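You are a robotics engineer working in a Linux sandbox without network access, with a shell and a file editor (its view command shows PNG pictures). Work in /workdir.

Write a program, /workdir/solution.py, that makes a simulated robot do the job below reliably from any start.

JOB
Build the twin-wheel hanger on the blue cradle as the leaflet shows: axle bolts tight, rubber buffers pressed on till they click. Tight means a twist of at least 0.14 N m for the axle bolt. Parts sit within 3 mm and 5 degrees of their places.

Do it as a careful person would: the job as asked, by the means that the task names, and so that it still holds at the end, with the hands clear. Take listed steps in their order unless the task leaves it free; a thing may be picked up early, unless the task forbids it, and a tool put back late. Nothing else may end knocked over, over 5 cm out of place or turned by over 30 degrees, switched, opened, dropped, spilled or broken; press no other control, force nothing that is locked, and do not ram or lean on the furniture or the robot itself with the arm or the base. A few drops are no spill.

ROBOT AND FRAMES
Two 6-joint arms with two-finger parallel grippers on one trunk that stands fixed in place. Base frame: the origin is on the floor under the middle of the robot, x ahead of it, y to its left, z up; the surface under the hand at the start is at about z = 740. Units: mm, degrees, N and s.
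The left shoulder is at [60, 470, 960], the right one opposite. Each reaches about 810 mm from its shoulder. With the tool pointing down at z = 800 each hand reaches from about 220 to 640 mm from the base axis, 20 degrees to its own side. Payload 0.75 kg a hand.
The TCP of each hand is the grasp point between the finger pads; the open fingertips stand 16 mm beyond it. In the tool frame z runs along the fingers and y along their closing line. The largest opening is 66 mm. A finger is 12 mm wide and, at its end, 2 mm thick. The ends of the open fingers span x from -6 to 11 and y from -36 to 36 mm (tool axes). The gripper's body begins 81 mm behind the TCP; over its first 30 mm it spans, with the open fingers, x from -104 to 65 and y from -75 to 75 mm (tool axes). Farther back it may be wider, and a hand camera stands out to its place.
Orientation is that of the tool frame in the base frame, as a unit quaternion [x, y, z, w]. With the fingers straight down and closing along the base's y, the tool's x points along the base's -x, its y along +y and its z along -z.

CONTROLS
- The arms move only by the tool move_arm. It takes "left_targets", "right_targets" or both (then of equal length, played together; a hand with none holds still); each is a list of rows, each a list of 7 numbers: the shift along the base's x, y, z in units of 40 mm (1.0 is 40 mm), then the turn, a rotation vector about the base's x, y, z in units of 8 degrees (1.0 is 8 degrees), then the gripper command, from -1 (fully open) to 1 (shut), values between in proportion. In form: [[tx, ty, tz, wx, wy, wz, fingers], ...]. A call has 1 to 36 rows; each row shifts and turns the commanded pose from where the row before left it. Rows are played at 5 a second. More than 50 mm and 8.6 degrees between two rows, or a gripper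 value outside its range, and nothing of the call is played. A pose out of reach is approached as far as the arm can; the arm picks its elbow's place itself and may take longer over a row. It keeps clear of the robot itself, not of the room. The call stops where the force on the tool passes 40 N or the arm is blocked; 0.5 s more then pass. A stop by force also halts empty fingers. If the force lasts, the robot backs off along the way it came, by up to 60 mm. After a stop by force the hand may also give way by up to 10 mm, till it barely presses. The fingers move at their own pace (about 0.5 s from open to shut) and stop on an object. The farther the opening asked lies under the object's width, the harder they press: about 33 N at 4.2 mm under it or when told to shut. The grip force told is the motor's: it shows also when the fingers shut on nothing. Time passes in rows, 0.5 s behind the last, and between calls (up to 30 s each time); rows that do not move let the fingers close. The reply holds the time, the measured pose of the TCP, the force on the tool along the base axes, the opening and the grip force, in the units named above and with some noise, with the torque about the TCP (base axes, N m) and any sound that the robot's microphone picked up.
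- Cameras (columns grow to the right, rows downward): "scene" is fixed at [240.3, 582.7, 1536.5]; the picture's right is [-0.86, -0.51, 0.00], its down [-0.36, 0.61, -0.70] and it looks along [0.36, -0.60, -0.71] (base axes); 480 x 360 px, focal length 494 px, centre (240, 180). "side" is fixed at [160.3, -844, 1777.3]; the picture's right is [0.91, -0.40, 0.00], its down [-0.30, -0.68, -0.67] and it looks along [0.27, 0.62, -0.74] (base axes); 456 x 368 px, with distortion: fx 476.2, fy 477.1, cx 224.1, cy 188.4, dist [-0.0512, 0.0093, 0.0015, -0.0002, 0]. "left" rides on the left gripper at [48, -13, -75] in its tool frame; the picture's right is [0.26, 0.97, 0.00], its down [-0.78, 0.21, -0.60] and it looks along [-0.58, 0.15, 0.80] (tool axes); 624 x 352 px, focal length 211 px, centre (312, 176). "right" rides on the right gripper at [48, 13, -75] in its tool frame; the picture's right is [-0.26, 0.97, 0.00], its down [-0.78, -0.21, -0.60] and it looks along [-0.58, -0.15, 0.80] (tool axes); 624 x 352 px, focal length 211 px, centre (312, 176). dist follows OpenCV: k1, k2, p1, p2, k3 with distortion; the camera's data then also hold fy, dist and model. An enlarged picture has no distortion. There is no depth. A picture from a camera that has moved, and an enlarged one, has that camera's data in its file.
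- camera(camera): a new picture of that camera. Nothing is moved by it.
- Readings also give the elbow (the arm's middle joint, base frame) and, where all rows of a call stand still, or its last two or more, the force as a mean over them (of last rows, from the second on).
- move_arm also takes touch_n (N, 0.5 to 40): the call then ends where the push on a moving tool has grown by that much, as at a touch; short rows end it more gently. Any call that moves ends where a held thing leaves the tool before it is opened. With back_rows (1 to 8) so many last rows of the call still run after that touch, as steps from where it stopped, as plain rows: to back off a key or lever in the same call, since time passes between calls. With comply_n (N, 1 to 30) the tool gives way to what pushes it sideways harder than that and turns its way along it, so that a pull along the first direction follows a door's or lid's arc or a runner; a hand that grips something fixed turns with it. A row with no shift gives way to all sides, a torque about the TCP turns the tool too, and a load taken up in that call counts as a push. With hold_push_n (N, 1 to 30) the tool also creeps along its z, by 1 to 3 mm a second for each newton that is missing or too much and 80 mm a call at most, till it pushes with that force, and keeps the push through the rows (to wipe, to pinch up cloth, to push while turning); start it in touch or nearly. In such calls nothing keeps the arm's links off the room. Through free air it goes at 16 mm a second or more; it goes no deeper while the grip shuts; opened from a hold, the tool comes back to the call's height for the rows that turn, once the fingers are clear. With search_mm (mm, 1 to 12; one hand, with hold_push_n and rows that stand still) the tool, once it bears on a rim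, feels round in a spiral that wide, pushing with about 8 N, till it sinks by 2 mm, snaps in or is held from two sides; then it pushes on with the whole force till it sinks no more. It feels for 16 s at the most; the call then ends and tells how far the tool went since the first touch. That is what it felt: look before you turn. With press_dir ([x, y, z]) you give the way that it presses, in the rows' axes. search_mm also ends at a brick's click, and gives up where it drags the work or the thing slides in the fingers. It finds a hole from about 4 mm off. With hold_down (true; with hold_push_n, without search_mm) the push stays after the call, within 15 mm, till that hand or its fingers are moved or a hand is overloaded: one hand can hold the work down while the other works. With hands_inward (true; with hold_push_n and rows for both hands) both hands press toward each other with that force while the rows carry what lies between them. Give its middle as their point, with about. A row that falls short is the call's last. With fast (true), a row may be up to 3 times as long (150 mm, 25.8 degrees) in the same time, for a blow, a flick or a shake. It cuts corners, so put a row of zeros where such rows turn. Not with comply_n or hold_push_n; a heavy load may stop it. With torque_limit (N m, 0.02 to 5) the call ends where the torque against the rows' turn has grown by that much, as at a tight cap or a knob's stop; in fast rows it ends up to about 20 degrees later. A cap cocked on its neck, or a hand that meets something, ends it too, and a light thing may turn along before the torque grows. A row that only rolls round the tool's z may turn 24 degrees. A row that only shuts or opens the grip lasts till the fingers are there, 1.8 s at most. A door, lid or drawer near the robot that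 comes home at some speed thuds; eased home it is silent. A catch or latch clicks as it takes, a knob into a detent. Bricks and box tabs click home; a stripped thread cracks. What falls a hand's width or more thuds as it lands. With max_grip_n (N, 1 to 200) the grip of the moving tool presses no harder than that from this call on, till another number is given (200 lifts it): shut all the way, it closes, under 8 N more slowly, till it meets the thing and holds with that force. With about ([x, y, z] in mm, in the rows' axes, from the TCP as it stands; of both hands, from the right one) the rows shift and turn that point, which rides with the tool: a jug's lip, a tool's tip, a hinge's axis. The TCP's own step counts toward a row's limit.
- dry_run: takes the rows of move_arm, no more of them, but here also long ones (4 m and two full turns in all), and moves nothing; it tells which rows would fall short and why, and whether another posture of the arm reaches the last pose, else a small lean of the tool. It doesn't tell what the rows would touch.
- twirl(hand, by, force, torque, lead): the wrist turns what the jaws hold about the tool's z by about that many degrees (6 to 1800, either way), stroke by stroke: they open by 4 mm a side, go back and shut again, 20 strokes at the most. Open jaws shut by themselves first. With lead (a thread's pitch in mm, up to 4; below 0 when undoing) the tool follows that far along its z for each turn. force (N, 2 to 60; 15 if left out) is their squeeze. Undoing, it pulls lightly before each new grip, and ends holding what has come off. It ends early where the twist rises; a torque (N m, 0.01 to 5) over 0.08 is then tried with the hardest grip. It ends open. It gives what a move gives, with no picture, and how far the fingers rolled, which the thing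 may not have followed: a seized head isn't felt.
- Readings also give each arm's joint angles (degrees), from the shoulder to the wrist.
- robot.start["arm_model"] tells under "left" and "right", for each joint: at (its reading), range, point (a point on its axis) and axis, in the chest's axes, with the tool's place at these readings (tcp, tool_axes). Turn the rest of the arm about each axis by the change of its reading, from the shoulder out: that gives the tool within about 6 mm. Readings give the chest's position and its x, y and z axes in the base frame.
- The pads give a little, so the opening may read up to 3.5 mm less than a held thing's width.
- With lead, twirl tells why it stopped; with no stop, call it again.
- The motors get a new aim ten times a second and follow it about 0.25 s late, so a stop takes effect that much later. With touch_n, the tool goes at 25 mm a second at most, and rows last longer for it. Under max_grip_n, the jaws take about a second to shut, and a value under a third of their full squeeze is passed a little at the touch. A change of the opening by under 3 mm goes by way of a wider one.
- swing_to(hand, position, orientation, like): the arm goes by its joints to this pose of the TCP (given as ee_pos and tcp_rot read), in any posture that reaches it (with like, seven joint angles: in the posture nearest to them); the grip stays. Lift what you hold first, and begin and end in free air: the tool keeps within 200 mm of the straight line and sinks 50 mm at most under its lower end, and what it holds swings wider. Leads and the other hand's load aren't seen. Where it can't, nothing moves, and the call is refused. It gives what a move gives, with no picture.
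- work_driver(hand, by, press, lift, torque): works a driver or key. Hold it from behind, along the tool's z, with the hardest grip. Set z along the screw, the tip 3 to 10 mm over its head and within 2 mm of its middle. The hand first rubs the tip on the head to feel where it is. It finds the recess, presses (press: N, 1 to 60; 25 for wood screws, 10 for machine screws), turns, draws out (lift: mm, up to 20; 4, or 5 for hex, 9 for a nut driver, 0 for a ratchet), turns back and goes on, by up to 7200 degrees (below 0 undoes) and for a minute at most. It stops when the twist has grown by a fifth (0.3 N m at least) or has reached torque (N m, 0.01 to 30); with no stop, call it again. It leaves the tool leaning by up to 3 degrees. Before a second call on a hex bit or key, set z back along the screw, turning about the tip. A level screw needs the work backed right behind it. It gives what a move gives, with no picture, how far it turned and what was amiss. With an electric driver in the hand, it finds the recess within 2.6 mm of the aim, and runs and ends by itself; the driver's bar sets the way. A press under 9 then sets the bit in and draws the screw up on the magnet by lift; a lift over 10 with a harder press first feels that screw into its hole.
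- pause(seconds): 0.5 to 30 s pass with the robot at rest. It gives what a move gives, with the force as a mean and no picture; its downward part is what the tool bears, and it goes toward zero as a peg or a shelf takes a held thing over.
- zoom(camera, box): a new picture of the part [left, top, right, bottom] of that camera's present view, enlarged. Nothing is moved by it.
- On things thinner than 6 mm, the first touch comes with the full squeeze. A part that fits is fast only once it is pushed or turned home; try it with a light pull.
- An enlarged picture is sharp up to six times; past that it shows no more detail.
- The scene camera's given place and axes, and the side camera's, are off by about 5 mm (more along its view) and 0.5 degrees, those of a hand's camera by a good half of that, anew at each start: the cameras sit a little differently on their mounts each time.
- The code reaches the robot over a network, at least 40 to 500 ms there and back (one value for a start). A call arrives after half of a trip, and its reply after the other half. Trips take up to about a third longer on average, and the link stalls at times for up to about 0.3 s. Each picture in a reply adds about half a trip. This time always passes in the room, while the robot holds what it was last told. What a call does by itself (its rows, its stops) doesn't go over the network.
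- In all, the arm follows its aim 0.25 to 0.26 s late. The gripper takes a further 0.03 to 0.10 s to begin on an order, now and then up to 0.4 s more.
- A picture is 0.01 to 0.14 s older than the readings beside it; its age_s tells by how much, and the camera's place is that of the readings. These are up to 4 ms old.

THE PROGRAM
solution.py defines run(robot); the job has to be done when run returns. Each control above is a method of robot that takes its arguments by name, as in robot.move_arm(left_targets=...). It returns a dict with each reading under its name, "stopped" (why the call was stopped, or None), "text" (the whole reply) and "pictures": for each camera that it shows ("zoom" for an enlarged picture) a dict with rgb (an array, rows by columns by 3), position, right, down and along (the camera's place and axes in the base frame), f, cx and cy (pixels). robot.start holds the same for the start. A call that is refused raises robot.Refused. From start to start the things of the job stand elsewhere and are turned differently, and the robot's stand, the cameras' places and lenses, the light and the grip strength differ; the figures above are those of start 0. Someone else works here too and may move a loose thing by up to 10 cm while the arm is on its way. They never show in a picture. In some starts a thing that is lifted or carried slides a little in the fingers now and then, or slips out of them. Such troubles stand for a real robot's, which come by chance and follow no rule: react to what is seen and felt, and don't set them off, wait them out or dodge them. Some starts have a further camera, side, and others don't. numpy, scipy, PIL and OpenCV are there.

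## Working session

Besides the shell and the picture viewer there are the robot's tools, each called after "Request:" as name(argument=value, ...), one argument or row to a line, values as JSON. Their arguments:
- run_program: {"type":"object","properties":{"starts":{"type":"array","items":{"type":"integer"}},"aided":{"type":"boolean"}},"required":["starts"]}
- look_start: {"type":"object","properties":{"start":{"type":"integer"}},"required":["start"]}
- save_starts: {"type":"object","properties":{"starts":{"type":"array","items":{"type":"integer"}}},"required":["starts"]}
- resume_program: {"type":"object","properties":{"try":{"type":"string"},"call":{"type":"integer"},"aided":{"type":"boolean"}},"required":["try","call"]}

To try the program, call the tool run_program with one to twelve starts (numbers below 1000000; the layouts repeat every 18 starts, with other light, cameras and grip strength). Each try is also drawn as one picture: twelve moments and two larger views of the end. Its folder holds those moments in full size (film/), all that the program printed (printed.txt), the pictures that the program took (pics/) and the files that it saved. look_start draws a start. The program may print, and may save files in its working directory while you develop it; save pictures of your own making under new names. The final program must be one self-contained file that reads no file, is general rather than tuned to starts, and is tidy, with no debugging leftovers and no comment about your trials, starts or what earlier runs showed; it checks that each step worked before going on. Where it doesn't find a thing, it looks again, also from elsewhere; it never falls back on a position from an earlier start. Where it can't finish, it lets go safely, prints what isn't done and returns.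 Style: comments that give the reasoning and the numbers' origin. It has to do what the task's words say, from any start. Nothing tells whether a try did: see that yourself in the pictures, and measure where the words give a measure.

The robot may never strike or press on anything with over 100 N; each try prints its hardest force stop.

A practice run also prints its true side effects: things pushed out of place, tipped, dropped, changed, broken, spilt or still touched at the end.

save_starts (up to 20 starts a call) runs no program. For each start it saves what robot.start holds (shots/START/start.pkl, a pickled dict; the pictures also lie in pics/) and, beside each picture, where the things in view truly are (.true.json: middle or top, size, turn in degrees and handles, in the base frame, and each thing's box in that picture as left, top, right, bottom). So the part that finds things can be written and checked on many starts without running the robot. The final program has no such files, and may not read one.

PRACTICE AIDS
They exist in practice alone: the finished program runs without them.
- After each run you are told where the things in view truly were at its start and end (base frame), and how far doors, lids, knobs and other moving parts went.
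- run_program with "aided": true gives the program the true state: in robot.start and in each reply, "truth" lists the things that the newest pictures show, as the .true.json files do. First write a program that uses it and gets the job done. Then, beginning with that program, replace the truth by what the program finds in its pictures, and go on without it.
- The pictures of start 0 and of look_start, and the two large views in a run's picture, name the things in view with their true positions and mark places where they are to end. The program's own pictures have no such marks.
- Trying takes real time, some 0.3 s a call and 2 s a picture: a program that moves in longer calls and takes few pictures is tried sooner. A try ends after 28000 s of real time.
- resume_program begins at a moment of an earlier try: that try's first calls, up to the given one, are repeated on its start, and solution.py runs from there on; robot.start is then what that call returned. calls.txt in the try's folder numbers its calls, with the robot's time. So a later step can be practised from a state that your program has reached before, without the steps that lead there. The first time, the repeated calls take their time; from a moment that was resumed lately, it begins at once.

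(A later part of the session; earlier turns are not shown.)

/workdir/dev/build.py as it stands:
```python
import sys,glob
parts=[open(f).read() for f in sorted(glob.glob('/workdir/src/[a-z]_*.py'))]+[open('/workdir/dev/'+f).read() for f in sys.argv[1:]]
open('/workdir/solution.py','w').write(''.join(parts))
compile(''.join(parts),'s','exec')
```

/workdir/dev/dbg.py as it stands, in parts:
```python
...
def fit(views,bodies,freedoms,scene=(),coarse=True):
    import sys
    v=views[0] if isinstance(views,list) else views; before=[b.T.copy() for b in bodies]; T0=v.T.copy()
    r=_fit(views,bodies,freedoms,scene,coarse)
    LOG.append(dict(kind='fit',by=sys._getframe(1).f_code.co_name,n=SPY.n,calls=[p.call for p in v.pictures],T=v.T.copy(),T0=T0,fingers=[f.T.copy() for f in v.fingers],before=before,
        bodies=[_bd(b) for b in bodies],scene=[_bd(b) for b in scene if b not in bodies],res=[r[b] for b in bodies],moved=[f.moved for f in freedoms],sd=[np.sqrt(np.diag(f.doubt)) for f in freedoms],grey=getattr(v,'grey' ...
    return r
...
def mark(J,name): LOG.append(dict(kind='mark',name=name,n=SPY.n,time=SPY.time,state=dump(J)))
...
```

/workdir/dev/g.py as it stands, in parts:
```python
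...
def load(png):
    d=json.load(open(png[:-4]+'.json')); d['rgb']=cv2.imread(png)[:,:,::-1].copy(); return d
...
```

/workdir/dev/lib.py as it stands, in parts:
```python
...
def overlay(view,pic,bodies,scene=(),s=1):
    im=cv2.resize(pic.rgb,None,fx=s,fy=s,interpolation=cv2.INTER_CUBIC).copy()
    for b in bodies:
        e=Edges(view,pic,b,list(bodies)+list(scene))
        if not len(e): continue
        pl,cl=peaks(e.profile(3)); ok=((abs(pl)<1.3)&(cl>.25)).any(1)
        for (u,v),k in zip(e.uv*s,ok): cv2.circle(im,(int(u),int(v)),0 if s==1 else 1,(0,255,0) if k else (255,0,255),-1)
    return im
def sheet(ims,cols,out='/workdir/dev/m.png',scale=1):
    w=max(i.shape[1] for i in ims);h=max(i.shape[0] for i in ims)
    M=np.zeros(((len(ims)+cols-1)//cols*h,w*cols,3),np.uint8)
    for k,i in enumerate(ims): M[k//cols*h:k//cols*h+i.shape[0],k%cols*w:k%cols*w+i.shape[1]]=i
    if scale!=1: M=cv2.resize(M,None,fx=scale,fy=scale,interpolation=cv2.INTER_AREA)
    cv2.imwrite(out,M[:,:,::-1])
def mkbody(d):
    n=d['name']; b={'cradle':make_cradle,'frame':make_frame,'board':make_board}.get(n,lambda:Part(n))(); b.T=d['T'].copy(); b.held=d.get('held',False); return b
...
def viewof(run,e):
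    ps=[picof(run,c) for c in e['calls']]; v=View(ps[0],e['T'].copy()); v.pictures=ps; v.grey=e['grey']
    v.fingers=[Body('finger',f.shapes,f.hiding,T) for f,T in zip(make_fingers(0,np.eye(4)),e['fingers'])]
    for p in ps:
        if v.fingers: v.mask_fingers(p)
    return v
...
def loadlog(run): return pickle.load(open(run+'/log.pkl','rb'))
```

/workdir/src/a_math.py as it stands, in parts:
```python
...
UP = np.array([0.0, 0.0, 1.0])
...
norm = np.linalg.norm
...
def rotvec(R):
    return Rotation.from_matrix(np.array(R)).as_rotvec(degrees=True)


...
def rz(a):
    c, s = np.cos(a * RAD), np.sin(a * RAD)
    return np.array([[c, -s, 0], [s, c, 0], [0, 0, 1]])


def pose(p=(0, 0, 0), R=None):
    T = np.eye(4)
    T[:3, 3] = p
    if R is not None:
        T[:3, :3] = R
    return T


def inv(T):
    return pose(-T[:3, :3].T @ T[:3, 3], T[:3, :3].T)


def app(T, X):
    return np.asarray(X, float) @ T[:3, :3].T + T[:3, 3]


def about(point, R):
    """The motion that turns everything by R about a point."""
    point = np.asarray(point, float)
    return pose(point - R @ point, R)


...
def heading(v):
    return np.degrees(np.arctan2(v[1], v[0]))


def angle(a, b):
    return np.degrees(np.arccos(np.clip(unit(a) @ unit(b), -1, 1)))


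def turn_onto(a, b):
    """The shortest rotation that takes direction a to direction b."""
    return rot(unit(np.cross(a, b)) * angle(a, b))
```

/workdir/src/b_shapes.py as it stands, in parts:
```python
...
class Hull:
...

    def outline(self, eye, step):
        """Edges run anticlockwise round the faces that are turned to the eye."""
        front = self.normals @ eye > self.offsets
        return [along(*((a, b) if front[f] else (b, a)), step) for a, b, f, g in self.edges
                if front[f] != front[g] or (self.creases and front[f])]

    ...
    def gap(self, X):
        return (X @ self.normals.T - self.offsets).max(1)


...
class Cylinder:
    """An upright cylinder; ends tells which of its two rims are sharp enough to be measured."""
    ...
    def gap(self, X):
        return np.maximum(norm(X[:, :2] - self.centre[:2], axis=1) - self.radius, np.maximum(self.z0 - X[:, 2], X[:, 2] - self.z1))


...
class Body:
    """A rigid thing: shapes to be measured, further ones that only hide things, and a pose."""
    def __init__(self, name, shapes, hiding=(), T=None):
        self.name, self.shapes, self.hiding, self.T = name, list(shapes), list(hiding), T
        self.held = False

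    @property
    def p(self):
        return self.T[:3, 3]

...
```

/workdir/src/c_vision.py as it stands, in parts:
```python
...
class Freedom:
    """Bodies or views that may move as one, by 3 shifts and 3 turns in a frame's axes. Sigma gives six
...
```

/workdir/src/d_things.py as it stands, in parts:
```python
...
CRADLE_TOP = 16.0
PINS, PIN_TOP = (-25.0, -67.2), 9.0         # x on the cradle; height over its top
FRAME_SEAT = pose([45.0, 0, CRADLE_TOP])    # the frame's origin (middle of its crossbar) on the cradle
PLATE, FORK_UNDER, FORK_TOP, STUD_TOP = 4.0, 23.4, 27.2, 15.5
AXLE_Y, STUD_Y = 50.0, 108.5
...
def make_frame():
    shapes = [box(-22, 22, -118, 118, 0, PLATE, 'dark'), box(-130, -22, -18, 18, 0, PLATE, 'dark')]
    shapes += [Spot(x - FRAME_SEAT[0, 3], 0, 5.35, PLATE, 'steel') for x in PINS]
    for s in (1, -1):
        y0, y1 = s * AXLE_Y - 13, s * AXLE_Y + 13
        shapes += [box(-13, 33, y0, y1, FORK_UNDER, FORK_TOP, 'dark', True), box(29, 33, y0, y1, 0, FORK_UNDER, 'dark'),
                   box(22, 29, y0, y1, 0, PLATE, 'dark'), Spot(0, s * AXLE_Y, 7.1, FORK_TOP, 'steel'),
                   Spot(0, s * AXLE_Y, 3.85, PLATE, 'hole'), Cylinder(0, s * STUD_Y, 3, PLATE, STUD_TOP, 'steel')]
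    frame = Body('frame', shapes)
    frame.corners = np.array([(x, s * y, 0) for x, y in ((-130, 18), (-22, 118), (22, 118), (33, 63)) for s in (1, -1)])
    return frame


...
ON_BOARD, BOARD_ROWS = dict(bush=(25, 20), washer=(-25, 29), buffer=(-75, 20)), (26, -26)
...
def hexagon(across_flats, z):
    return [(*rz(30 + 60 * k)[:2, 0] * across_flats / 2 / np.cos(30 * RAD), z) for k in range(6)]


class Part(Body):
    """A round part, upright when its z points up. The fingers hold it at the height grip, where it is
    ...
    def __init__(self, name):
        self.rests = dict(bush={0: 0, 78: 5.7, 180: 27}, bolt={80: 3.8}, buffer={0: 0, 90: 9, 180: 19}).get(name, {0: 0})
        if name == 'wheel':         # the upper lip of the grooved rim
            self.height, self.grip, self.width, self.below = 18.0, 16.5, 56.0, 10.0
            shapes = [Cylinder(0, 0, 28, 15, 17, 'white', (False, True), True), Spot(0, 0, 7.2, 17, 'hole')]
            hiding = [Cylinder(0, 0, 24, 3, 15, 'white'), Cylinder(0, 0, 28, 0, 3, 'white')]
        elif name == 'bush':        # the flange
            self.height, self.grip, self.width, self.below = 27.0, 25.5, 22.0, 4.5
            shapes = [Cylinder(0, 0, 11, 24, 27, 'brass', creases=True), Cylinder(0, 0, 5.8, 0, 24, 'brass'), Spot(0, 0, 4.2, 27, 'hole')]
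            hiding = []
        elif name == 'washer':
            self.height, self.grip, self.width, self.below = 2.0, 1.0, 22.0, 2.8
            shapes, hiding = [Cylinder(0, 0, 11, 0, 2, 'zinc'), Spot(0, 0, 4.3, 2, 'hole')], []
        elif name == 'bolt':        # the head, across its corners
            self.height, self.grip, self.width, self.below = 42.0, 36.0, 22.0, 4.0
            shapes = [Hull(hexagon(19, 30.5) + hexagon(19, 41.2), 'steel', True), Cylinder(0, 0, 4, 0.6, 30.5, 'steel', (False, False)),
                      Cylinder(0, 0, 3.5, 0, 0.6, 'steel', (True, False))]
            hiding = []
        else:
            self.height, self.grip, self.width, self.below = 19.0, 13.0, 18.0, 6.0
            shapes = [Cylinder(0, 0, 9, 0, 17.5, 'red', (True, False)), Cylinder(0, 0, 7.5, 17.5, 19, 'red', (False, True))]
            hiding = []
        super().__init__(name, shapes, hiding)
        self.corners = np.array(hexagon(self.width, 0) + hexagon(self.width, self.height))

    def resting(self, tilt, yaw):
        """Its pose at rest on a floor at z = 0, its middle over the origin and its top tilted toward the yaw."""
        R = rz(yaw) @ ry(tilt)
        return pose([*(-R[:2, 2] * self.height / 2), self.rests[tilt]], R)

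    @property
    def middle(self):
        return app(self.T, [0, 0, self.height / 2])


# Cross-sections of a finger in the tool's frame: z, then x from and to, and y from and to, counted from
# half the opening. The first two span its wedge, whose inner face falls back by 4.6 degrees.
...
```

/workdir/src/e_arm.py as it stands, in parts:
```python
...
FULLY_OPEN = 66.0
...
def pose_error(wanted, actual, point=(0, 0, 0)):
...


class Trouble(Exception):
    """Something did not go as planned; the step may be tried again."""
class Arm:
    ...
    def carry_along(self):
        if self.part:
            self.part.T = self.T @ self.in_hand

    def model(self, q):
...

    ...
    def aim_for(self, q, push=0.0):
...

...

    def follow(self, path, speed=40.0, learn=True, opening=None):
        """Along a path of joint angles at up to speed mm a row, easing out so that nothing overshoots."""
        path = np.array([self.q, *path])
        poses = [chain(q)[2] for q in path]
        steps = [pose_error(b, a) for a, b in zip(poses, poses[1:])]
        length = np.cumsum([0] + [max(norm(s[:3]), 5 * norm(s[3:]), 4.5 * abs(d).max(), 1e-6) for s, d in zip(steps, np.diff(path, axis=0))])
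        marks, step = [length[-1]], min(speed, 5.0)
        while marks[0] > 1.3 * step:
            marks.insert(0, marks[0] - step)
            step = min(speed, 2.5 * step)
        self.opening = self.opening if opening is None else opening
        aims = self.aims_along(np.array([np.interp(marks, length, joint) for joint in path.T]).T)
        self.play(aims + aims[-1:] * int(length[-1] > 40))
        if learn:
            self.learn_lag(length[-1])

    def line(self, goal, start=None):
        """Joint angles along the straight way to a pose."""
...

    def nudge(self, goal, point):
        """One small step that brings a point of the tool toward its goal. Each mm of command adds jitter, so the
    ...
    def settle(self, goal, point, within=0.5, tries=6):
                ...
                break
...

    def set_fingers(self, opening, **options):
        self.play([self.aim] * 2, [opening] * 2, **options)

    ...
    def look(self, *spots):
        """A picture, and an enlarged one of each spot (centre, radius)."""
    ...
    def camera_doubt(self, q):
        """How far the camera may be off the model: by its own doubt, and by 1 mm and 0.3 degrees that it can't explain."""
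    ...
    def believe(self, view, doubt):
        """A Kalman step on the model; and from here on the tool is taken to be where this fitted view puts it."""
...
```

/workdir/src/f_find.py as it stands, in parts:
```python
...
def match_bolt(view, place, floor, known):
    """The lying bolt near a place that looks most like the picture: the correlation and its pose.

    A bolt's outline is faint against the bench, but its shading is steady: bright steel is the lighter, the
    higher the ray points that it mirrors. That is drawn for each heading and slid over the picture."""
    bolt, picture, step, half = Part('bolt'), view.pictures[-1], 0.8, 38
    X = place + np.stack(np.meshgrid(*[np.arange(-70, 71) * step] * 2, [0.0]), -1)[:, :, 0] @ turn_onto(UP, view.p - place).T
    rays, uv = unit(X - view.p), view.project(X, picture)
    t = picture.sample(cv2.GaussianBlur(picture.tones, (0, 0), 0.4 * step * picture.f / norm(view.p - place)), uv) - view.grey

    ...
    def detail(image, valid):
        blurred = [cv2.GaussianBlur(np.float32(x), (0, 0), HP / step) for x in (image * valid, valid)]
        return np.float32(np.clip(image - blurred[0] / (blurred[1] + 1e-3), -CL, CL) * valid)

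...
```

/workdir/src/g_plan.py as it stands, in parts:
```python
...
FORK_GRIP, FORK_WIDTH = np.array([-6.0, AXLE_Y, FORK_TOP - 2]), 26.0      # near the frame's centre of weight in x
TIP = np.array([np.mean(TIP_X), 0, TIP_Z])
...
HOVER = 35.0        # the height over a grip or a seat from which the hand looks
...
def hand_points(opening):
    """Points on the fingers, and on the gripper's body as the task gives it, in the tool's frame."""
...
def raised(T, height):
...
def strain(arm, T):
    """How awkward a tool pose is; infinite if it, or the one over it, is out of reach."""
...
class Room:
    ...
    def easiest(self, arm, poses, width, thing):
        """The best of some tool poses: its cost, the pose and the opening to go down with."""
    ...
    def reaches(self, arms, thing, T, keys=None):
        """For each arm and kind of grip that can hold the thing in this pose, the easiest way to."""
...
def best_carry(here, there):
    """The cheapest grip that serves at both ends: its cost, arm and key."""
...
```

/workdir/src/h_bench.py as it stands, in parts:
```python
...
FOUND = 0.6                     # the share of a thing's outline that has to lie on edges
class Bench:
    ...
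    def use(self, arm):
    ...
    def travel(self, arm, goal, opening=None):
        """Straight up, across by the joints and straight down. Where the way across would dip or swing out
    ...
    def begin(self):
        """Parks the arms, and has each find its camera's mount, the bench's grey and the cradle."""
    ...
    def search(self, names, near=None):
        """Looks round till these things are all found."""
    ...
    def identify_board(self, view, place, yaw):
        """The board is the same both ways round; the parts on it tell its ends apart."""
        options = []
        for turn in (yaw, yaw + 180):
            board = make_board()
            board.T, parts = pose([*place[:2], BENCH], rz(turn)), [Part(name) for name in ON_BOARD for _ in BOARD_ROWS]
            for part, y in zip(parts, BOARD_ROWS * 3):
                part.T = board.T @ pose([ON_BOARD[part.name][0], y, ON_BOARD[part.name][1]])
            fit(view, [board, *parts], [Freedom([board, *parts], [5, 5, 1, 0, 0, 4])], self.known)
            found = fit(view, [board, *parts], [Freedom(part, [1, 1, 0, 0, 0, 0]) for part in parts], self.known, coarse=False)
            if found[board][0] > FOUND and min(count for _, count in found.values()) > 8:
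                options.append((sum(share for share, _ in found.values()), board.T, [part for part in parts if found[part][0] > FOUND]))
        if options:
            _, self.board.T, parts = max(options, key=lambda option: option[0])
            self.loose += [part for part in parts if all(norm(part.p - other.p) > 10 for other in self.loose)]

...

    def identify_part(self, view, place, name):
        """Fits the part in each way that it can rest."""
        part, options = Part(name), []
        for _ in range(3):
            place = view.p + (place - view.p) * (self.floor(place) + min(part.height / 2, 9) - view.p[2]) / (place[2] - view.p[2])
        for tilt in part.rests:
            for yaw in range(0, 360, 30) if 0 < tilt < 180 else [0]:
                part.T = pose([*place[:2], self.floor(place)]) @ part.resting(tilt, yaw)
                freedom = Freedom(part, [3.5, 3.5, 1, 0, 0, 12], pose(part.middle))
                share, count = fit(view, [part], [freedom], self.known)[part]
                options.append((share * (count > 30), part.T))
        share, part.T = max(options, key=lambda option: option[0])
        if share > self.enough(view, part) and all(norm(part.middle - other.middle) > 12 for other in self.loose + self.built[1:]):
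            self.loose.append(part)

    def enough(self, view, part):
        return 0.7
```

```bash
cd /workdir; python3 - <<'E'
s=open('src/f_find.py').read()
s=s.replace("HP / step","4 / step").replace("-CL, CL","-0.4, 0.4")
s=s.replace('"""The lying bolt near a place that looks most like the picture: the correlation and its pose.','"""The poses of a lying bolt near a place that look most like the picture, each with its correlation.')
open('src/f_find.py','w').write(s)
E
cat > dev/an22.py <<'E'
exec(open('/workdir/dev/an14.py').read().split("if __name__")[0])
ims=[]
for s in (1,3,6,8,9,10,11,12,13,14,15,16):
    run=f'/workdir/runs/012_start{s}'; L=loadlog(run); out=[]
    for e in L:
        if e['kind']=='fit' and e['by']=='identify_part' and e['bodies'][0]['name']=='wheel':
            v=viewof(run,e); b=Part('wheel'); b.T=e['before'][0].copy(); r=fit(v,[b],[Freedom(b,[3.5,3.5,1,0,0,12],pose(b.middle))],[mkbody(d) for d in e['scene']])[b]
            out.append(f"{e['res'][0][0]:.2f}>{r[0]:.2f}")
    print(s,*out)
    if s in (12,14):
        for e in L:
            if e['kind']=='fit' and e['by']=='identify_board' and len(e['moved'])>1:
                print('   ',e['calls'],[f'{a:.2f}/{n}' for a,n in e['res']])
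                v=viewof(run,e); B=[mkbody(d) for d in e['bodies']]
                if sum(a for a,n in e['res'])>3.5: ims.append(overlay(v,v.pictures[-1],B,[mkbody(d) for d in e['scene']]))
sheet(ims,2)
E
export OMP_NUM_THREADS=1; python3 dev/an22.py
```

```text
1 0.27>0.23 1.00>0.99 0.74>1.00
3 0.17>0.19 0.24>0.22 0.23>0.21 0.58>1.00 0.36>0.91 0.18>0.21 0.56>1.00 0.23>0.24
6 0.18>0.25 0.14>0.15 1.00>1.00 0.23>0.22 0.64>0.99 0.25>0.31 0.22>0.20
8 0.19>0.19 0.20>0.17 0.26>0.26 1.00>0.99 0.79>1.00
9 0.24>0.25 0.25>0.26 0.50>0.85 0.76>1.00 0.24>0.23 0.16>0.26 0.25>0.27 0.22>0.21 0.25>0.26
10 0.71>1.00 0.20>0.24 0.64>1.00 0.52>0.94
11 0.20>0.23 0.28>0.27 0.48>0.94 0.90>0.97 0.28>0.27 0.24>0.26 0.23>0.26 0.25>0.26
12 0.27>0.21 0.74>0.99 0.56>1.00 0.64>1.00
    [17, 19] ['0.99/213', '0.64/72', '0.60/75', '1.00/53', '1.00/54', '1.00/10', '1.00/9']
    [17, 19] ['0.77/213', '0.35/74', '0.29/73', '0.04/53', '0.04/54', '0.00/10', '0.00/12']
13 0.20>0.26 0.22>0.28 0.96>0.99 0.63>1.00 0.22>0.21
14 0.83>0.95 0.66>1.00 0.61>1.00
    [17, 19] ['1.00/255', '0.92/24', '0.85/72', '1.00/5', '1.00/55', '1.00/11', '1.00/11']
    [17, 19] ['0.82/255', '0.36/74', '0.00/0', '0.07/54', '0.24/17', '0.07/14', '0.00/12']
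    [32, 33] ['0.99/234', '0.87/75', '0.88/76', '1.00/55', '1.00/57', '1.00/8', '1.00/11']
    [32, 33] ['0.79/222', '0.23/78', '0.28/74', '0.35/55', '0.35/54', '0.25/16', '0.22/18']
15 0.84>0.93 0.48>0.83 0.85>0.99
16 0.75>0.77 0.26>0.26 0.35>0.30 0.75>0.99
```

View /workdir/dev/m.png

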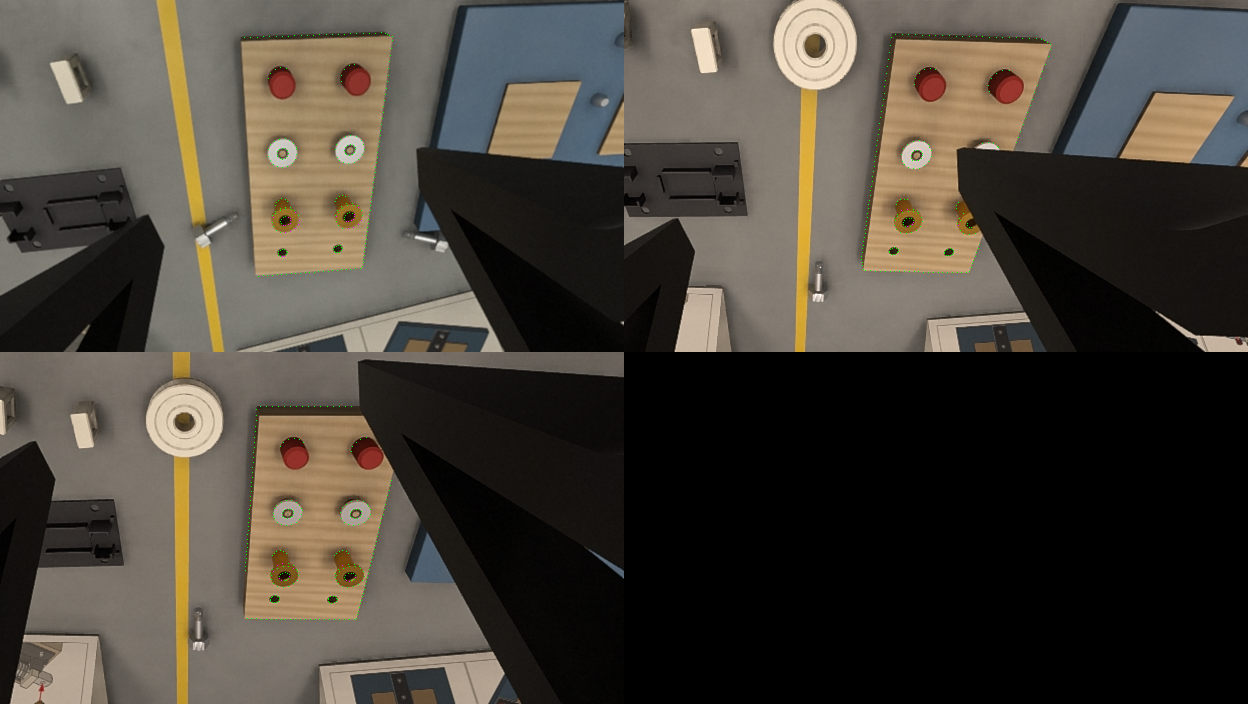

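```bash
cd /workdir; cat dev/t5.py dev/t7.py; cat runs/012_start3/printed.txt | tail -5; python3 - <<'E'
import pickle
L=pickle.load(open('/workdir/runs/012_start3/log.pkl','rb'))
print([e for e in L if e['kind']=='move'][2]['text'][:900])
E
```

```text
from off import *
Ls=pickle.load(open('layouts.pkl','rb'))
def setup(n):
    R=FakeRobot(n); arms=[Arm(R,s) for s in SIDES]; T=Ls[n]['things']
    def f(name):
        r=[]
        for t in T:
            if t['name']==name and not any(norm(np.subtract(t['centre'],q['centre']))<3 for q in r): r.append(t)
        return r
    cr=make_cradle(); cr.T=pose([*Ls[n]['cradle'],BENCH]); fr=make_frame(); t=f('hanger frame')[0]
    fr.T=pose(t['centre'],rz(t['yaw']+90))@pose([48.5,0,-14])
    bo=make_board(); t=(f('axle board') or [dict(centre=[510,-240],yaw=-90)])[0]; bo.T=pose([*t['centre'][:2],BENCH],rz(t['yaw']+90)); P=[]
    for name,(x,z) in ON_BOARD.items():
        for y in BOARD_ROWS: p=Part(name); p.T=bo.T@pose([x,y,z]); P.append(p)
    for t in f('nylon wheel'): p=Part('wheel'); p.T=pose([*t['centre'][:2],BENCH]); P.append(p)
    for t in f('axle bolt'): p=Part('bolt'); p.T=pose([*t['centre'][:2],BENCH])@p.resting(80,t['yaw']-90); P.append(p)
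    return arms,cr,fr,bo,P
def dd(c): return f"{c[1].side[0]}{c[2]}:{c[0]:.1f}" if c[1] else '--'
if __name__=='__main__':
  for n in map(int,sys.argv[1:]):
    t0=time.time(); arms,cr,fr,bo,P=setup(n); out=[]
    room=Room([cr,fr,bo,*P],max(cr.p[0]+95,max(p.middle[0]+25 for p in P),fr.p[0]+60))
    seat=cr.T@FRAME_SEAT
    out.append('fr '+d(best_carry(room.reaches(arms,fr,fr.T),room.reaches(arms,fr,seat)))); fr.T=seat
    for name,z in (('wheel',4),('bush',7),('washer',31),('bolt',4),('buffer',6)):
        ps=sorted([p for p in P if p.name==name],key=lambda p:-p.p[1]); o=name[:3]
        for p,s in zip(ps,(1,-1)):
            goal=seat@pose([0,s*(STUD_Y if name=='buffer' else AXLE_Y),z])
            a=room.reaches(arms,p,p.T); b=room.reaches(arms,p,goal); c=best_carry(a,b); o+=' '+d(c)
            if c[0]>6:
                best=(np.inf,)
                for yaw in (range(0,360,45) if name=='bolt' else [0]):
                    S=cr.T@pose([-66,s*55,CRADLE_TOP])@p.resting(min(p.rests),yaw); m=room.reaches(arms,p,S); c1,c2=best_carry(a,m),best_carry(m,b)
                    if c1[0]+c2[0]<best[0]: best=(c1[0]+c2[0],c1,c2)
                o+='('+(d(best[1])+'>'+d(best[2]) if len(best)>1 else '--')+')'
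            p.T=goal
        out.append(o)
    print(n,' | '.join(out),round(time.time()-t0),flush=True)
from t5 import *
def d(c): return f"{c[1].side[0]}{c[2][0]}{str(c[2][1])[0]}:{c[0]:.1f}" if c[1] else '--'
for n in map(int,sys.argv[1:]):
    t0=time.time(); arms,cr,fr,bo,P=setup(n); out=[]
    B=[p for p in P if p.name=='bolt']
    # push the cradle off bolts that it overlaps
    for p in B:
        X=app(p.T,np.array(hexagon(19,30.5)+hexagon(19,41.2)+hexagon(7,0)))
        for k in range(30):
            if cr.gap(X)>0.3: break
            l=app(inv(cr.T),p.middle); cr.T[:2,3]-=.5*(np.array([np.sign(l[0]),0]) if abs(l[0])-90>abs(l[1])-122 else np.array([0,np.sign(l[1])]))
    seat=cr.T@FRAME_SEAT; fr.T=seat; W=[]
    for s in (1,-1):
        w=Part('wheel'); w.T=seat@pose([0,s*50,4]); W.append(w)
    room=Room([cr,fr,bo,*W,*B],max(cr.p[0]+95,max(p.middle[0]+30 for p in B)))
    for p,s in zip(sorted(B,key=lambda p:-p.p[1]),(1,-1)):
        goal=seat@pose([0,s*AXLE_Y,4]); a=room.reaches(arms,p,p.T); b=room.reaches(arms,p,goal); c=best_carry(a,b); o=d(c)
        if c[0]>8:
            best=(np.inf,)
            for yaw in range(0,360,45):
                S=cr.T@pose([-66,s*70,CRADLE_TOP])@p.resting(80,yaw); c2=best_carry(room.reaches(arms,p,S,b),b)
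                if c2[0]<best[0]:
                    c1=best_carry(a,room.reaches(arms,p,S,a))
                    if c1[0]+c2[0]<best[0]: best=(c1[0]+c2[0],c1,c2)
            o+='('+(d(best[1])+'>'+d(best[2]) if len(best)>1 else f'-- {len(a)} {len(b)}')+')'
        out.append(f'{p.middle[:2].round()} '+o)
    print(n,' | '.join(out),round(time.time()-t0),flush=True)
True
['wheel', 'bolt']
calls 75 sim 77 real 154
time: 12.1
left_ee_pos: [499.5, 258.7, 998.2]
left_tcp_rot: [0.133, 0.983, -0.017, 0.128]
left_wrist_force: [-3.3, 0.8, -0.9]
left_moment: [-0.02, 0.07, 0.07]
left_gripper_width: 66.1
left_finger_force: 0.0
left_joint angles: [26.9, 16.1, 0.0, 81.6, -3.1, 67.8, 12.2]
left_elbow: [185.1, 405.9, 1231.8]
right_ee_pos: [321.1, -469.5, 1000.3]
right_tcp_rot: [0.0, 1.0, -0.002, 0.0]
right_wrist_force: [0.9, 0.1, 0.0]
right_moment: [-0.02, 0.05, -0.02]
right_gripper_width: 66.1
right_finger_force: 0.1
right_joint angles: [0.3, -17.2, 0.0, 119.5, -0.2, 77.7, 0.2]
right_elbow: [28.0, -469.9, 1264.0]
left joints allow a turn about the tool's z of: [180.0, -160.0]
chest position: [-0.0, -0.0, 959.9]
chest axes: [[1.0, 0.0, 0.0], [0.0, 1.0, 0.0], [0.0, 0.0, 1.0]]
```

```bash
cd /workdir; python3 - <<'E'
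s=open('src/d_things.py').read()
s=s.replace("""            shapes = [Cylinder(0, 0, 9, 0, 17.5, 'red', (True, False)), Cylinder(0, 0, 7.5, 17.5, 19, 'red', (False, True))]
            hiding = []
""","""            shapes, hiding = [Cylinder(0, 0, 9, 0, 18, 'red')], []      # its rounded top looks 1 mm lower
""")
s=s.replace("""    frame = Body('frame', shapes)
""","""    frame = Body('frame', shapes)
    frame.centre, frame.radius = np.array([-40, 0, 10]), 110
""")
s=s.replace("""    @property
    def middle(self):
        return app(self.T, [0, 0, self.height / 2])

""","")
s=s.replace("""        self.corners = np.array(hexagon(self.width, 0)""","""        self.centre, self.radius = self.height / 2 * UP, max(self.width, self.height) / 2
        self.corners = np.array(hexagon(self.width, 0)""")
s=s.replace("self.height / 2), self.rests[tilt]], R)\n\n\n\n","self.height / 2), self.rests[tilt]], R)\n\n\n")
open('src/d_things.py','w').write(s)
s=open('src/b_shapes.py').read()
s=s.replace("""        self.held = False
""","""        self.held, self.centre = False, np.zeros(3)
""")
s=s.replace("""    def outline(self, eye, step):
        local = app(inv(self.T), eye)""","""    @property
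    def middle(self):
        return app(self.T, self.centre)

    def outline(self, eye, step):
        local = app(inv(self.T), eye)""")
open('src/b_shapes.py','w').write(s)
s=open('src/h_bench.py').read()
i=s.index("    def identify_part")
s=s[:i]+'''    def identify_part(self, view, place, name):
        """Fits the part in each way that it can rest. A bolt has to match by its shading as well."""
        part, options = Part(name), [(0, None)]
        for _ in range(3):
            place = view.p + (place - view.p) * (self.floor(place) + min(part.height / 2, 8) - view.p[2]) / (place[2] - view.p[2])
        floor = self.floor(place)
        if name == 'bolt':
            guesses = [(likeness - 0.3, T) for likeness, T in match_bolt(view, place, floor, self.known)]
        else:
            guesses = [(0, pose([*place[:2], floor]) @ part.resting(tilt, yaw))
                       for tilt in part.rests for yaw in (range(0, 360, 30) if 0 < tilt < 180 else [0])]
        for bonus, part.T in guesses:
            sigma = [1.2, 1.2, 1, 0, 0, 6] if name == 'bolt' else [3.5, 3.5, 1, 0, 0, 12]
            share, count = fit(view, [part], [Freedom(part, sigma, pose(part.middle))], self.known)[part]
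            options.append(((share + bonus) * (count > (80 if name == 'bolt' else 30)), part.T))
        score, part.T = max(options, key=lambda option: option[0])
        if score > 0.7 and all(norm(part.middle - other.middle) > 12 for other in self.loose + self.built[1:]):
            self.loose.append(part)
'''
s=s.replace("if found[part][0] > FOUND]))","if found[part][0] > 0.5]))")
open('src/h_bench.py','w').write(s)

s=open('src/e_arm.py').read()
s=s.replace('''    def set_fingers(self''','''    def lower(self, goal, point, step=1.5, give=5.0, guided=-np.inf):
        """Takes a point of the tool straight down to its goal, and tells how high over that it ends.

        The arm is soft, so a touch shows as a command that runs ahead of the tool: give (mm) of that ends it.
        Under the height guided, a hole leads the way and nothing is corrected sideways."""
        ahead = 0.0
        for _ in range(80):
            error = pose_error(goal, self.T, point)[:3]
            height = -error[2]
            if height < 0.4 or ahead > give:
                break
            aside = -error * [1, 1, 0] * (height < guided)
            commanded = self.nudge(pose(aside + max(height - step, 0) * UP) @ goal, point)
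            ahead = max(ahead - commanded[2] - height - pose_error(goal, self.T, point)[2], 0)
        return -pose_error(goal, self.T, point)[2]

    def relax(self):
        """Puts each aim in the middle of its band: the arm stays where it is and presses on nothing."""
        self.way = np.zeros(6)
        self.play([self.aim_for(self.q)])

    def set_fingers(self''')
s=s.replace("def follow(self, path, speed=40.0, learn=True, opening=None):","def follow(self, path, speed=40.0, learn=True, opening=None, push=0.0):")
s=s.replace("for joint in path.T]).T)\n","for joint in path.T]).T, push)\n")
open('src/e_arm.py','w').write(s)
E
cat > src/i_hands.py <<'E'


# ----------------------------------------------------------------------------------------------
# Handling: measuring from close by, picking up and setting down
# ----------------------------------------------------------------------------------------------

WEIGHT = dict(frame=2.5, wheel=0.4, bush=0.15, washer=0.05, bolt=0.35, buffer=0.05)     # N, from their sizes
SQUEEZE = dict(frame=200, wheel=15, bush=15, washer=12, bolt=25, buffer=15)             # N


class Hands(Bench):
    def survey(self, arm, *things, spots=()):
        """Measures the arm against the cradle and the hanger, then these things, then what is in the hand.
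        Gives the things that are not where they were."""
        held = [arm.part] if arm.part else []
        view = arm.look(*spots, *[(thing.middle, thing.radius + 10) for thing in things])
        start = view.T = arm.model(view.q) @ arm.mount
        arm.believe(view, arm.camera_doubt(view.q))
        anchors, before = [self.cradle, *self.built[:1]], [thing.T for thing in self.built]
        camera = Freedom([view, *held], arm.camera_doubt(view.q))
        play = [Freedom(self.built, [0.3, 0.3, 0, 0, 0, 0.6], self.cradle.T @ pose([np.mean(PINS), 0, 0]))] if self.built else []
        found = fit(view, anchors, [camera, *play], self.known)
        count = sum(n for _, n in found.values())
        if count < 60 or sum(share * n for share, n in found.values()) < FOUND * count:
            view.T, camera.doubt = start, arm.camera_doubt(view.q)
            for thing, T in zip(self.built, before):
                thing.T = T
        doubt = camera.doubt + np.diag([0.3] * 3 + [0.1] * 3) ** 2
        arm.believe(view, doubt)
        lost = []
        for thing in things:
            start, was, camera = view.T, thing.T, Freedom([view, *held], doubt)
            sigma = [4, 4, 2.5, 2.5, 2.5, 2.5] if thing is self.frame else [2.5, 2.5, 0.5, 0.5, 0.5, 5 * (angle(thing.T[:3, 2], UP) > 45)]
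            share, count = fit(view, [thing], [Freedom(thing, sigma, pose(thing.middle)), camera], self.known)[thing]
            if share < (0.45 if thing.name == 'bolt' else 0.55) or count < 25:
                view.T, thing.T = start, was
                lost.append(thing)
            arm.believe(view, doubt)
        if arm.part:
            self.measure_hold(arm, view)
        return lost

    def measure_hold(self, arm, view):
        """Between the pads a thing slides sideways or turns about the closing line most easily."""
        part = arm.part
        freedom = Freedom(part, [1.5, 0.6, 1.5, 2, 4, 2], arm.T @ pose(TIP - [0, 0, 4]))
        share, count = fit(view, [part], [freedom], self.known)[part]
        if share < 0.4 or count < 15:
            arm.carry_along()
            raise Trouble(f'the {part.name} is not to be seen in the hand')
        arm.in_hand = inv(arm.T) @ part.T

    def forget(self, thing):
        """A thing is gone from its place. If it stood on the board, that may have been moved with all on it."""
        gone = [thing]
        if thing.name in ON_BOARD and self.board.T is not None:
            gone += [self.board] + [part for part in self.loose if self.board.gap(part.p[None]) < 3]
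        self.loose = [part for part in self.loose if part not in gone]
        for other in gone:
            other.T = None

    def pick(self, arm, key, thing):
        self.use(arm)
        over = None
        for _ in range(3):
            way = self.room(thing).reaches([arm], thing, thing.T, [(arm, key)]).get((arm, key))
            if not way:
                raise Trouble(f'the {thing.name} is out of reach')
            _, goal, opening, width = way
            if over is not None and (abs(pose_error(goal, over)) < 10).all():
                break
            over = goal
            self.travel(arm, raised(goal, HOVER), FULLY_OPEN)
            if self.survey(arm, thing):
                place = thing.middle
                self.forget(thing)
                self.search([thing.name], place)
                raise Trouble(f'the {thing.name} was no longer at its place')
        fingers = app(goal, hand_points(opening)[0])
        arm.follow(arm.line(raised(goal, 6), raised(goal, HOVER)), 10, opening=opening)
        arm.settle(raised(goal, 5), TIP, 0.7)
        arm.lower(goal, TIP, 2.5, 4)
        arm.set_fingers(0, max_grip_n=SQUEEZE[thing.name])
        if not width - 5.5 < arm.width < width + 2:
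            arm.set_fingers(opening)
            raise Trouble(f'the grip on the {thing.name} failed')
        # The closing fingers push the thing to the middle between them, and turn it square to them.
        hold = inv(arm.T) @ thing.T
        if thing is self.frame:
            square, point = turn_onto(hold[:3, 1] * np.sign(hold[1, 1]), [0, 1, 0]), FORK_GRIP * [1, key[1][0], 1]
        elif key[1] == 'pinch':
            square, point = turn_onto(hold[:3, 2] * np.sign(hold[1, 2]), [0, 1, 0]), thing.grip * UP
        else:
            square, point = turn_onto(hold[:3, 2], hold[:3, 2] * [1, 0, 1]), (22 if key[1] == 'shank' else thing.grip) * UP
        point = app(hold, point)
        arm.part, arm.in_hand, thing.held = thing, pose([0, -point[1], 0]) @ about(point, square) @ hold, True
        arm.load, arm.held_width = WEIGHT[thing.name], arm.width
        arm.follow(arm.line(raised(arm.T, 25)), 8)

    def check_grip(self, arm):
        if arm.width < arm.held_width - 3:
            raise Trouble(f'the {arm.part.name} has slipped from the fingers')

    def tool_for(self, arm, target, like):
        """The tool pose that gives the held thing this pose. A round part only needs its axis to be right."""
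        R = target[:3, :3]
        if arm.part is not self.frame:
            R = turn_onto((like @ arm.in_hand)[:3, 2], R[:, 2]) @ (like @ arm.in_hand)[:3, :3]
        return pose(target[:3, 3], R) @ inv(arm.in_hand)

    def bring(self, arm, target, entry=0.0, planned=None):
        """Brings the held thing to 4 mm over a pose's entry, measured from close by. Target is a function, as
        the pose may be known better after each look. Gives the tool pose at the target."""
        part, room = arm.part, self.room()
        spins = [0] if part is self.frame or angle(target()[:3, 2], UP) > 45 else range(0, 360, 5)
        final = target() if planned is None else planned
        poses = [final @ pose(R=rz(spin)) @ inv(arm.in_hand) for spin in spins]
        cost, goal, _ = room.easiest(arm, [(0, T) for T in poses], arm.width, part)
        if goal is None:
            cost, goal = min(((strain(arm, T), T) for T in poses), key=lambda option: option[0])
        for height in (HOVER, 10):
            goal = self.tool_for(arm, target(), goal)
            if height == HOVER:
                self.travel(arm, raised(goal, entry + height))
            else:
                arm.follow(arm.line(raised(goal, entry + height)), 8)
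            self.check_grip(arm)
            self.survey(arm, spots=[(part.middle / 2 + (target()[:3, 3] + entry * UP) / 2, part.radius + height / 2)])
        goal = self.tool_for(arm, target(), goal)
        point = self.lead_point(arm)
        for height in (7, 4):
            arm.nudge(raised(goal, entry + height), point)
        arm.settle(raised(goal, entry + 3), point, 0.5)
        return goal

    def lead_point(self, arm):
        """The point of the held thing that has to be most exact, in the tool's frame."""
        return app(arm.in_hand, [np.mean(PINS) - FRAME_SEAT[0, 3], 0, 0] if arm.part is self.frame else [0, 0, 0])

    def let_go(self, arm, room=5.0):
        arm.set_fingers(min(arm.width + 2 + 2 * room, FULLY_OPEN))
        if arm.part:
            arm.part.held = False
        arm.part, arm.load = None, 0.0

    def rise(self, arm, height=HOVER):
        arm.follow(arm.line(raised(arm.T, height)), 10)

    def set_down(self, arm, place):
        part = arm.part
        goal = self.bring(arm, lambda: place)
        arm.lower(raised(goal, -2), self.lead_point(arm), 1.5, 3)
        self.let_go(arm)
        part.T = pose([*part.p[:2], place[2, 3]], place[:3, :3])
        self.rise(arm)

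    def fetch(self, thing, seat, stages):
        """Picks a thing up so that it can be put on its seat; gives the arm. Where no one grip serves well at
        both ends, it is first set down at one of the stages and taken anew, by either hand."""
        for _ in range(3):
            room = self.room(thing)
            here, there = (room.reaches(self.arms, thing, T) for T in (thing.T, seat))
            best = *best_carry(here, there), None
            for stage in stages:
                if best[0] > 7 and (abs(pose_error(stage, thing.T)) > 15).any():
                    between = room.reaches(self.arms, thing, stage, {*here, *there})
                    cost, arm, key = best_carry(here, between)
                    best = min(best, (cost + min(best_carry(between, there)[0], 20) + 4, arm, key, stage), key=lambda plan: plan[0])
            cost, arm, key, stage = best
            print('plan', thing.name, arm and arm.side, key, round(cost, 1), stage is not None)
            if arm is None:
                break
            self.pick(arm, key, thing)
            if stage is None:
                return arm
            self.set_down(arm, stage)
        raise Trouble(f'there is no way to grip the {thing.name}')
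E
cat > src/j_job.py <<'E'


# ----------------------------------------------------------------------------------------------
# The job, in the leaflet's order
# ----------------------------------------------------------------------------------------------

# The height of each part's underside over the frame's when it is home.
SEATS = dict(wheel=PLATE, bush=PLATE, washer=PLATE + 27, bolt=PLATE + 29 - 30.5, buffer=PLATE)


class Job(Hands):
    def seat(self, name, side):
        return self.frame.T @ pose([0, side * (STUD_Y if name == 'buffer' else AXLE_Y), SEATS[name]])

    def choose(self, name, side):
        self.search([name])
        parts = [part for part in self.loose if part.name == name]
        if not parts:
            raise Trouble(f'no {name} is to be found')
        return max(parts, key=lambda part: side * part.p[1])

    def stages(self, part, side):
        if part.name == 'wheel':
            return [self.seat('wheel', side) @ pose([-55, 0, 0])]
        tilt, yaws = (80, range(0, 360, 45)) if part.name == 'bolt' else (0, [0])
        return [self.cradle.T @ pose([-65, side * 65, CRADLE_TOP]) @ part.resting(tilt, yaw) for yaw in yaws]

    def inspect(self, arm, part, seat):
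        """Looks at a part that was let go at its seat; gives how far it is off (mm), infinite if it isn't there."""
        part.T = seat
        if self.survey(arm, part):
            return np.full(3, np.inf)
        return part.p - seat[:3, 3]

    def place_frame(self):
        self.search(['frame'])
        if self.frame.T is None:
            raise Trouble('the frame is not to be found')
        seat = self.cradle.T @ FRAME_SEAT
        arm = self.fetch(self.frame, seat, [])
        goal = self.bring(arm, lambda: seat, PIN_TOP)
        left = arm.lower(raised(goal, -2), self.lead_point(arm), 1.5, 9, PIN_TOP - 2)
        self.let_go(arm)
        self.rise(arm)
        off = self.inspect(arm, self.frame, seat)
        print('frame', left - 2, off, rotvec(self.frame.T[:3, :3]))
        if norm(off) > 3:
            raise Trouble('the frame does not sit on its pins')
        self.frame.T = pose([*self.frame.p[:2], seat[2, 3]], rz(heading(self.frame.T[:, 0])))
        self.built.append(self.frame)
E
cat > dev/x.py <<'E'
def dev(robot):
    J=Job(robot); J.begin(); mark(J,'begun')
    J.place_frame(); mark(J,'frame')
E
python3 dev/build.py dbg.py x.py
```

```text
(no output)
```

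Request:
run_program(
  starts=[0,3,9],
)

```text
start 0: the program ran to its end; ended at 80 s after 69 calls; force stops 0; side effects: none; picture: runs/013_start0/film.png
truly, at the start (base frame, mm): hanger frame middle [592.0, 225.0, 767.0], turned -76.0 degrees; nylon wheel middle [421.0, 29.0, 749.0], turned 155.0 degrees; brass bush middle [598.0, -167.0, 773.0], turned -84.0 degrees; axle washer middle [548.0, -172.0, 770.0], turned -84.0 degrees; nylon wheel middle [410.0, -346.0, 749.0], turned 171.0 degrees; brass bush middle [603.0, -219.0, 773.0], turned -84.0 degrees; axle washer middle [553.0, -224.0, 770.0], turned -84.0 degrees; axle bolt middle [581.0, -300.0, 747.0], turned -135.0 degrees; rubber buffer middle [498.0, -177.0, 769.0], turned -84.0 degrees; axle bolt middle [407.0, -231.0, 747.0], turned -14.0 degrees; rubber buffer middle [503.0, -229.0, 769.0], turned -84.0 degrees; coil spring middle [395.0, -430.0, 751.0], turned -95.0 degrees; nylon guide middle [485.0, -395.0, 753.0], turned -84.0 degrees; nylon guide middle [475.0, -455.0, 753.0], turned -98.0 degrees; axle board middle [575.0, -195.0, 756.0], turned -84.0 degrees; latch plate middle [595.0, -435.0, 749.0], turned -87.0 degrees
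truly, at the end (base frame, mm): hanger frame middle [537.0, -1.0, 770.0], turned -90.0 degrees; nylon wheel middle [421.0, 29.0, 749.0], turned 155.0 degrees; brass bush middle [598.0, -167.0, 773.0], turned -84.0 degrees; axle washer middle [548.0, -172.0, 770.0], turned -84.0 degrees; nylon wheel middle [410.0, -346.0, 749.0], turned 171.0 degrees; brass bush middle [603.0, -219.0, 773.0], turned -84.0 degrees; axle washer middle [553.0, -224.0, 770.0], turned -84.0 degrees; axle bolt middle [581.0, -300.0, 747.0], turned -135.0 degrees; rubber buffer middle [498.0, -177.0, 769.0], turned -84.0 degrees; axle bolt middle [407.0, -231.0, 747.0], turned -14.0 degrees; rubber buffer middle [503.0, -229.0, 769.0], turned -84.0 degrees; frame rest middle [580.0, 235.0, 746.0], turned -173.0 degrees; axle board middle [575.0, -195.0, 756.0], turned -84.0 degrees; coil spring middle [395.0, -430.0, 751.0], turned -95.0 degrees; leaflet middle [834.0, -53.0, 873.0], turned -92.0 degrees; nylon guide middle [475.0, -455.0, 753.0], turned -98.0 degrees
plan frame left (-35, (1, 180)) 2.7 False
frame -0.9690744354981007 [-0.  -0.5 -0.9] [ 0.1 -0.1 -0.4]
calls 69 sim 79 real 112

start 3: the program ran to its end; ended at 95 s after 79 calls; force stops 0; side effects: none; picture: runs/013_start3/film.png
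truly, at the start (base frame, mm): hanger frame middle [494.0, 213.0, 766.0], turned -18.0 degrees; nylon wheel middle [313.0, 0.0, 749.0], turned -154.0 degrees; brass bush middle [508.0, -252.0, 773.0], turned -93.0 degrees; axle washer middle [458.0, -249.0, 770.0], turned -93.0 degrees; nylon wheel middle [309.0, -369.0, 749.0], turned -146.0 degrees; brass bush middle [505.0, -304.0, 773.0], turned -93.0 degrees; axle washer middle [455.0, -301.0, 770.0], turned -93.0 degrees; axle bolt middle [494.0, -192.0, 747.0], turned -95.0 degrees; rubber buffer middle [408.0, -246.0, 769.0], turned -93.0 degrees; axle bolt middle [608.0, -166.0, 747.0], turned 102.0 degrees; rubber buffer middle [405.0, -298.0, 769.0], turned -93.0 degrees; coil spring middle [345.0, -480.0, 751.0], turned -95.0 degrees; frame rest middle [507.0, 231.0, 746.0], turned -174.0 degrees; nylon guide middle [435.0, -445.0, 753.0], turned -84.0 degrees; nylon guide middle [425.0, -505.0, 753.0], turned -98.0 degrees; axle board middle [481.0, -277.0, 756.0], turned -93.0 degrees
truly, at the end (base frame, mm): hanger frame middle [487.0, -51.0, 770.0], turned -91.0 degrees; nylon wheel middle [313.0, 0.0, 749.0], turned -154.0 degrees; brass bush middle [508.0, -252.0, 773.0], turned -93.0 degrees; axle washer middle [458.0, -249.0, 770.0], turned -93.0 degrees; nylon wheel middle [309.0, -369.0, 749.0], turned -146.0 degrees; brass bush middle [505.0, -304.0, 773.0], turned -93.0 degrees; axle washer middle [455.0, -301.0, 770.0], turned -93.0 degrees; axle bolt middle [494.0, -192.0, 747.0], turned -95.0 degrees; rubber buffer middle [408.0, -246.0, 769.0], turned -93.0 degrees; axle bolt middle [608.0, -166.0, 747.0], turned 102.0 degrees; rubber buffer middle [405.0, -298.0, 769.0], turned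 -93.0 degrees; frame rest middle [507.0, 231.0, 746.0], turned -174.0 degrees; leaflet middle [778.0, -65.0, 873.0], turned -92.0 degrees; coil spring middle [345.0, -480.0, 751.0], turned -95.0 degrees; nylon guide middle [425.0, -505.0, 753.0], turned -98.0 degrees; nylon guide middle [435.0, -445.0, 753.0], turned -84.0 degrees
plan frame left (-35, (1, 180)) 2.9 False
frame -1.394520367510836 [ 0.4 -1.5 -1.8] [ 0.4  0.6 -1.3]
calls 79 sim 94 real 135

start 9: the program ran to its end; ended at 85 s after 73 calls; force stops 0; side effects: none; picture: runs/013_start9/film.png
truly, at the start (base frame, mm): hanger frame middle [445.0, 238.0, 761.0], turned 67.0 degrees; nylon wheel middle [310.0, 9.0, 749.0], turned 135.0 degrees; brass bush middle [482.0, -203.0, 773.0], turned -73.0 degrees; axle washer middle [434.0, -218.0, 770.0], turned -73.0 degrees; nylon wheel middle [284.0, -297.0, 749.0], turned -13.0 degrees; brass bush middle [497.0, -253.0, 773.0], turned -73.0 degrees; axle washer middle [449.0, -268.0, 770.0], turned -73.0 degrees; axle bolt middle [341.0, -110.0, 747.0], turned -171.0 degrees; rubber buffer middle [386.0, -233.0, 769.0], turned -73.0 degrees; axle bolt middle [584.0, -36.0, 747.0], turned -165.0 degrees; rubber buffer middle [402.0, -282.0, 769.0], turned -73.0 degrees; nylon guide middle [385.0, -395.0, 753.0], turned -84.0 degrees; frame rest middle [364.0, 244.0, 746.0], turned 161.0 degrees; nylon guide middle [375.0, -455.0, 753.0], turned -98.0 degrees; coil spring middle [295.0, -430.0, 751.0], turned -95.0 degrees; axle board middle [466.0, -235.0, 756.0], turned -73.0 degrees
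truly, at the end (base frame, mm): hanger frame middle [436.0, 1.0, 770.0], turned -89.0 degrees; nylon wheel middle [310.0, 9.0, 749.0], turned 135.0 degrees; brass bush middle [482.0, -203.0, 773.0], turned -73.0 degrees; axle washer middle [434.0, -218.0, 770.0], turned -73.0 degrees; nylon wheel middle [284.0, -297.0, 749.0], turned -13.0 degrees; brass bush middle [497.0, -253.0, 773.0], turned -73.0 degrees; axle washer middle [449.0, -268.0, 770.0], turned -73.0 degrees; axle bolt middle [341.0, -110.0, 747.0], turned -171.0 degrees; rubber buffer middle [386.0, -233.0, 769.0], turned -73.0 degrees; axle bolt middle [584.0, -36.0, 747.0], turned -165.0 degrees; rubber buffer middle [402.0, -282.0, 769.0], turned -73.0 degrees; frame rest middle [364.0, 244.0, 746.0], turned 161.0 degrees; coil spring middle [295.0, -430.0, 751.0], turned -95.0 degrees; leaflet middle [730.0, -41.0, 873.0], turned -92.0 degrees; nylon guide middle [375.0, -455.0, 753.0], turned -98.0 degrees; nylon guide middle [385.0, -395.0, 753.0], turned -84.0 degrees
plan frame left (-10, (1, 180)) 0.6 False
frame -1.7287232088420978 [-1.6  2.2 -1.1] [-0.5 -0.3  0.7]
calls 73 sim 84 real 120
```

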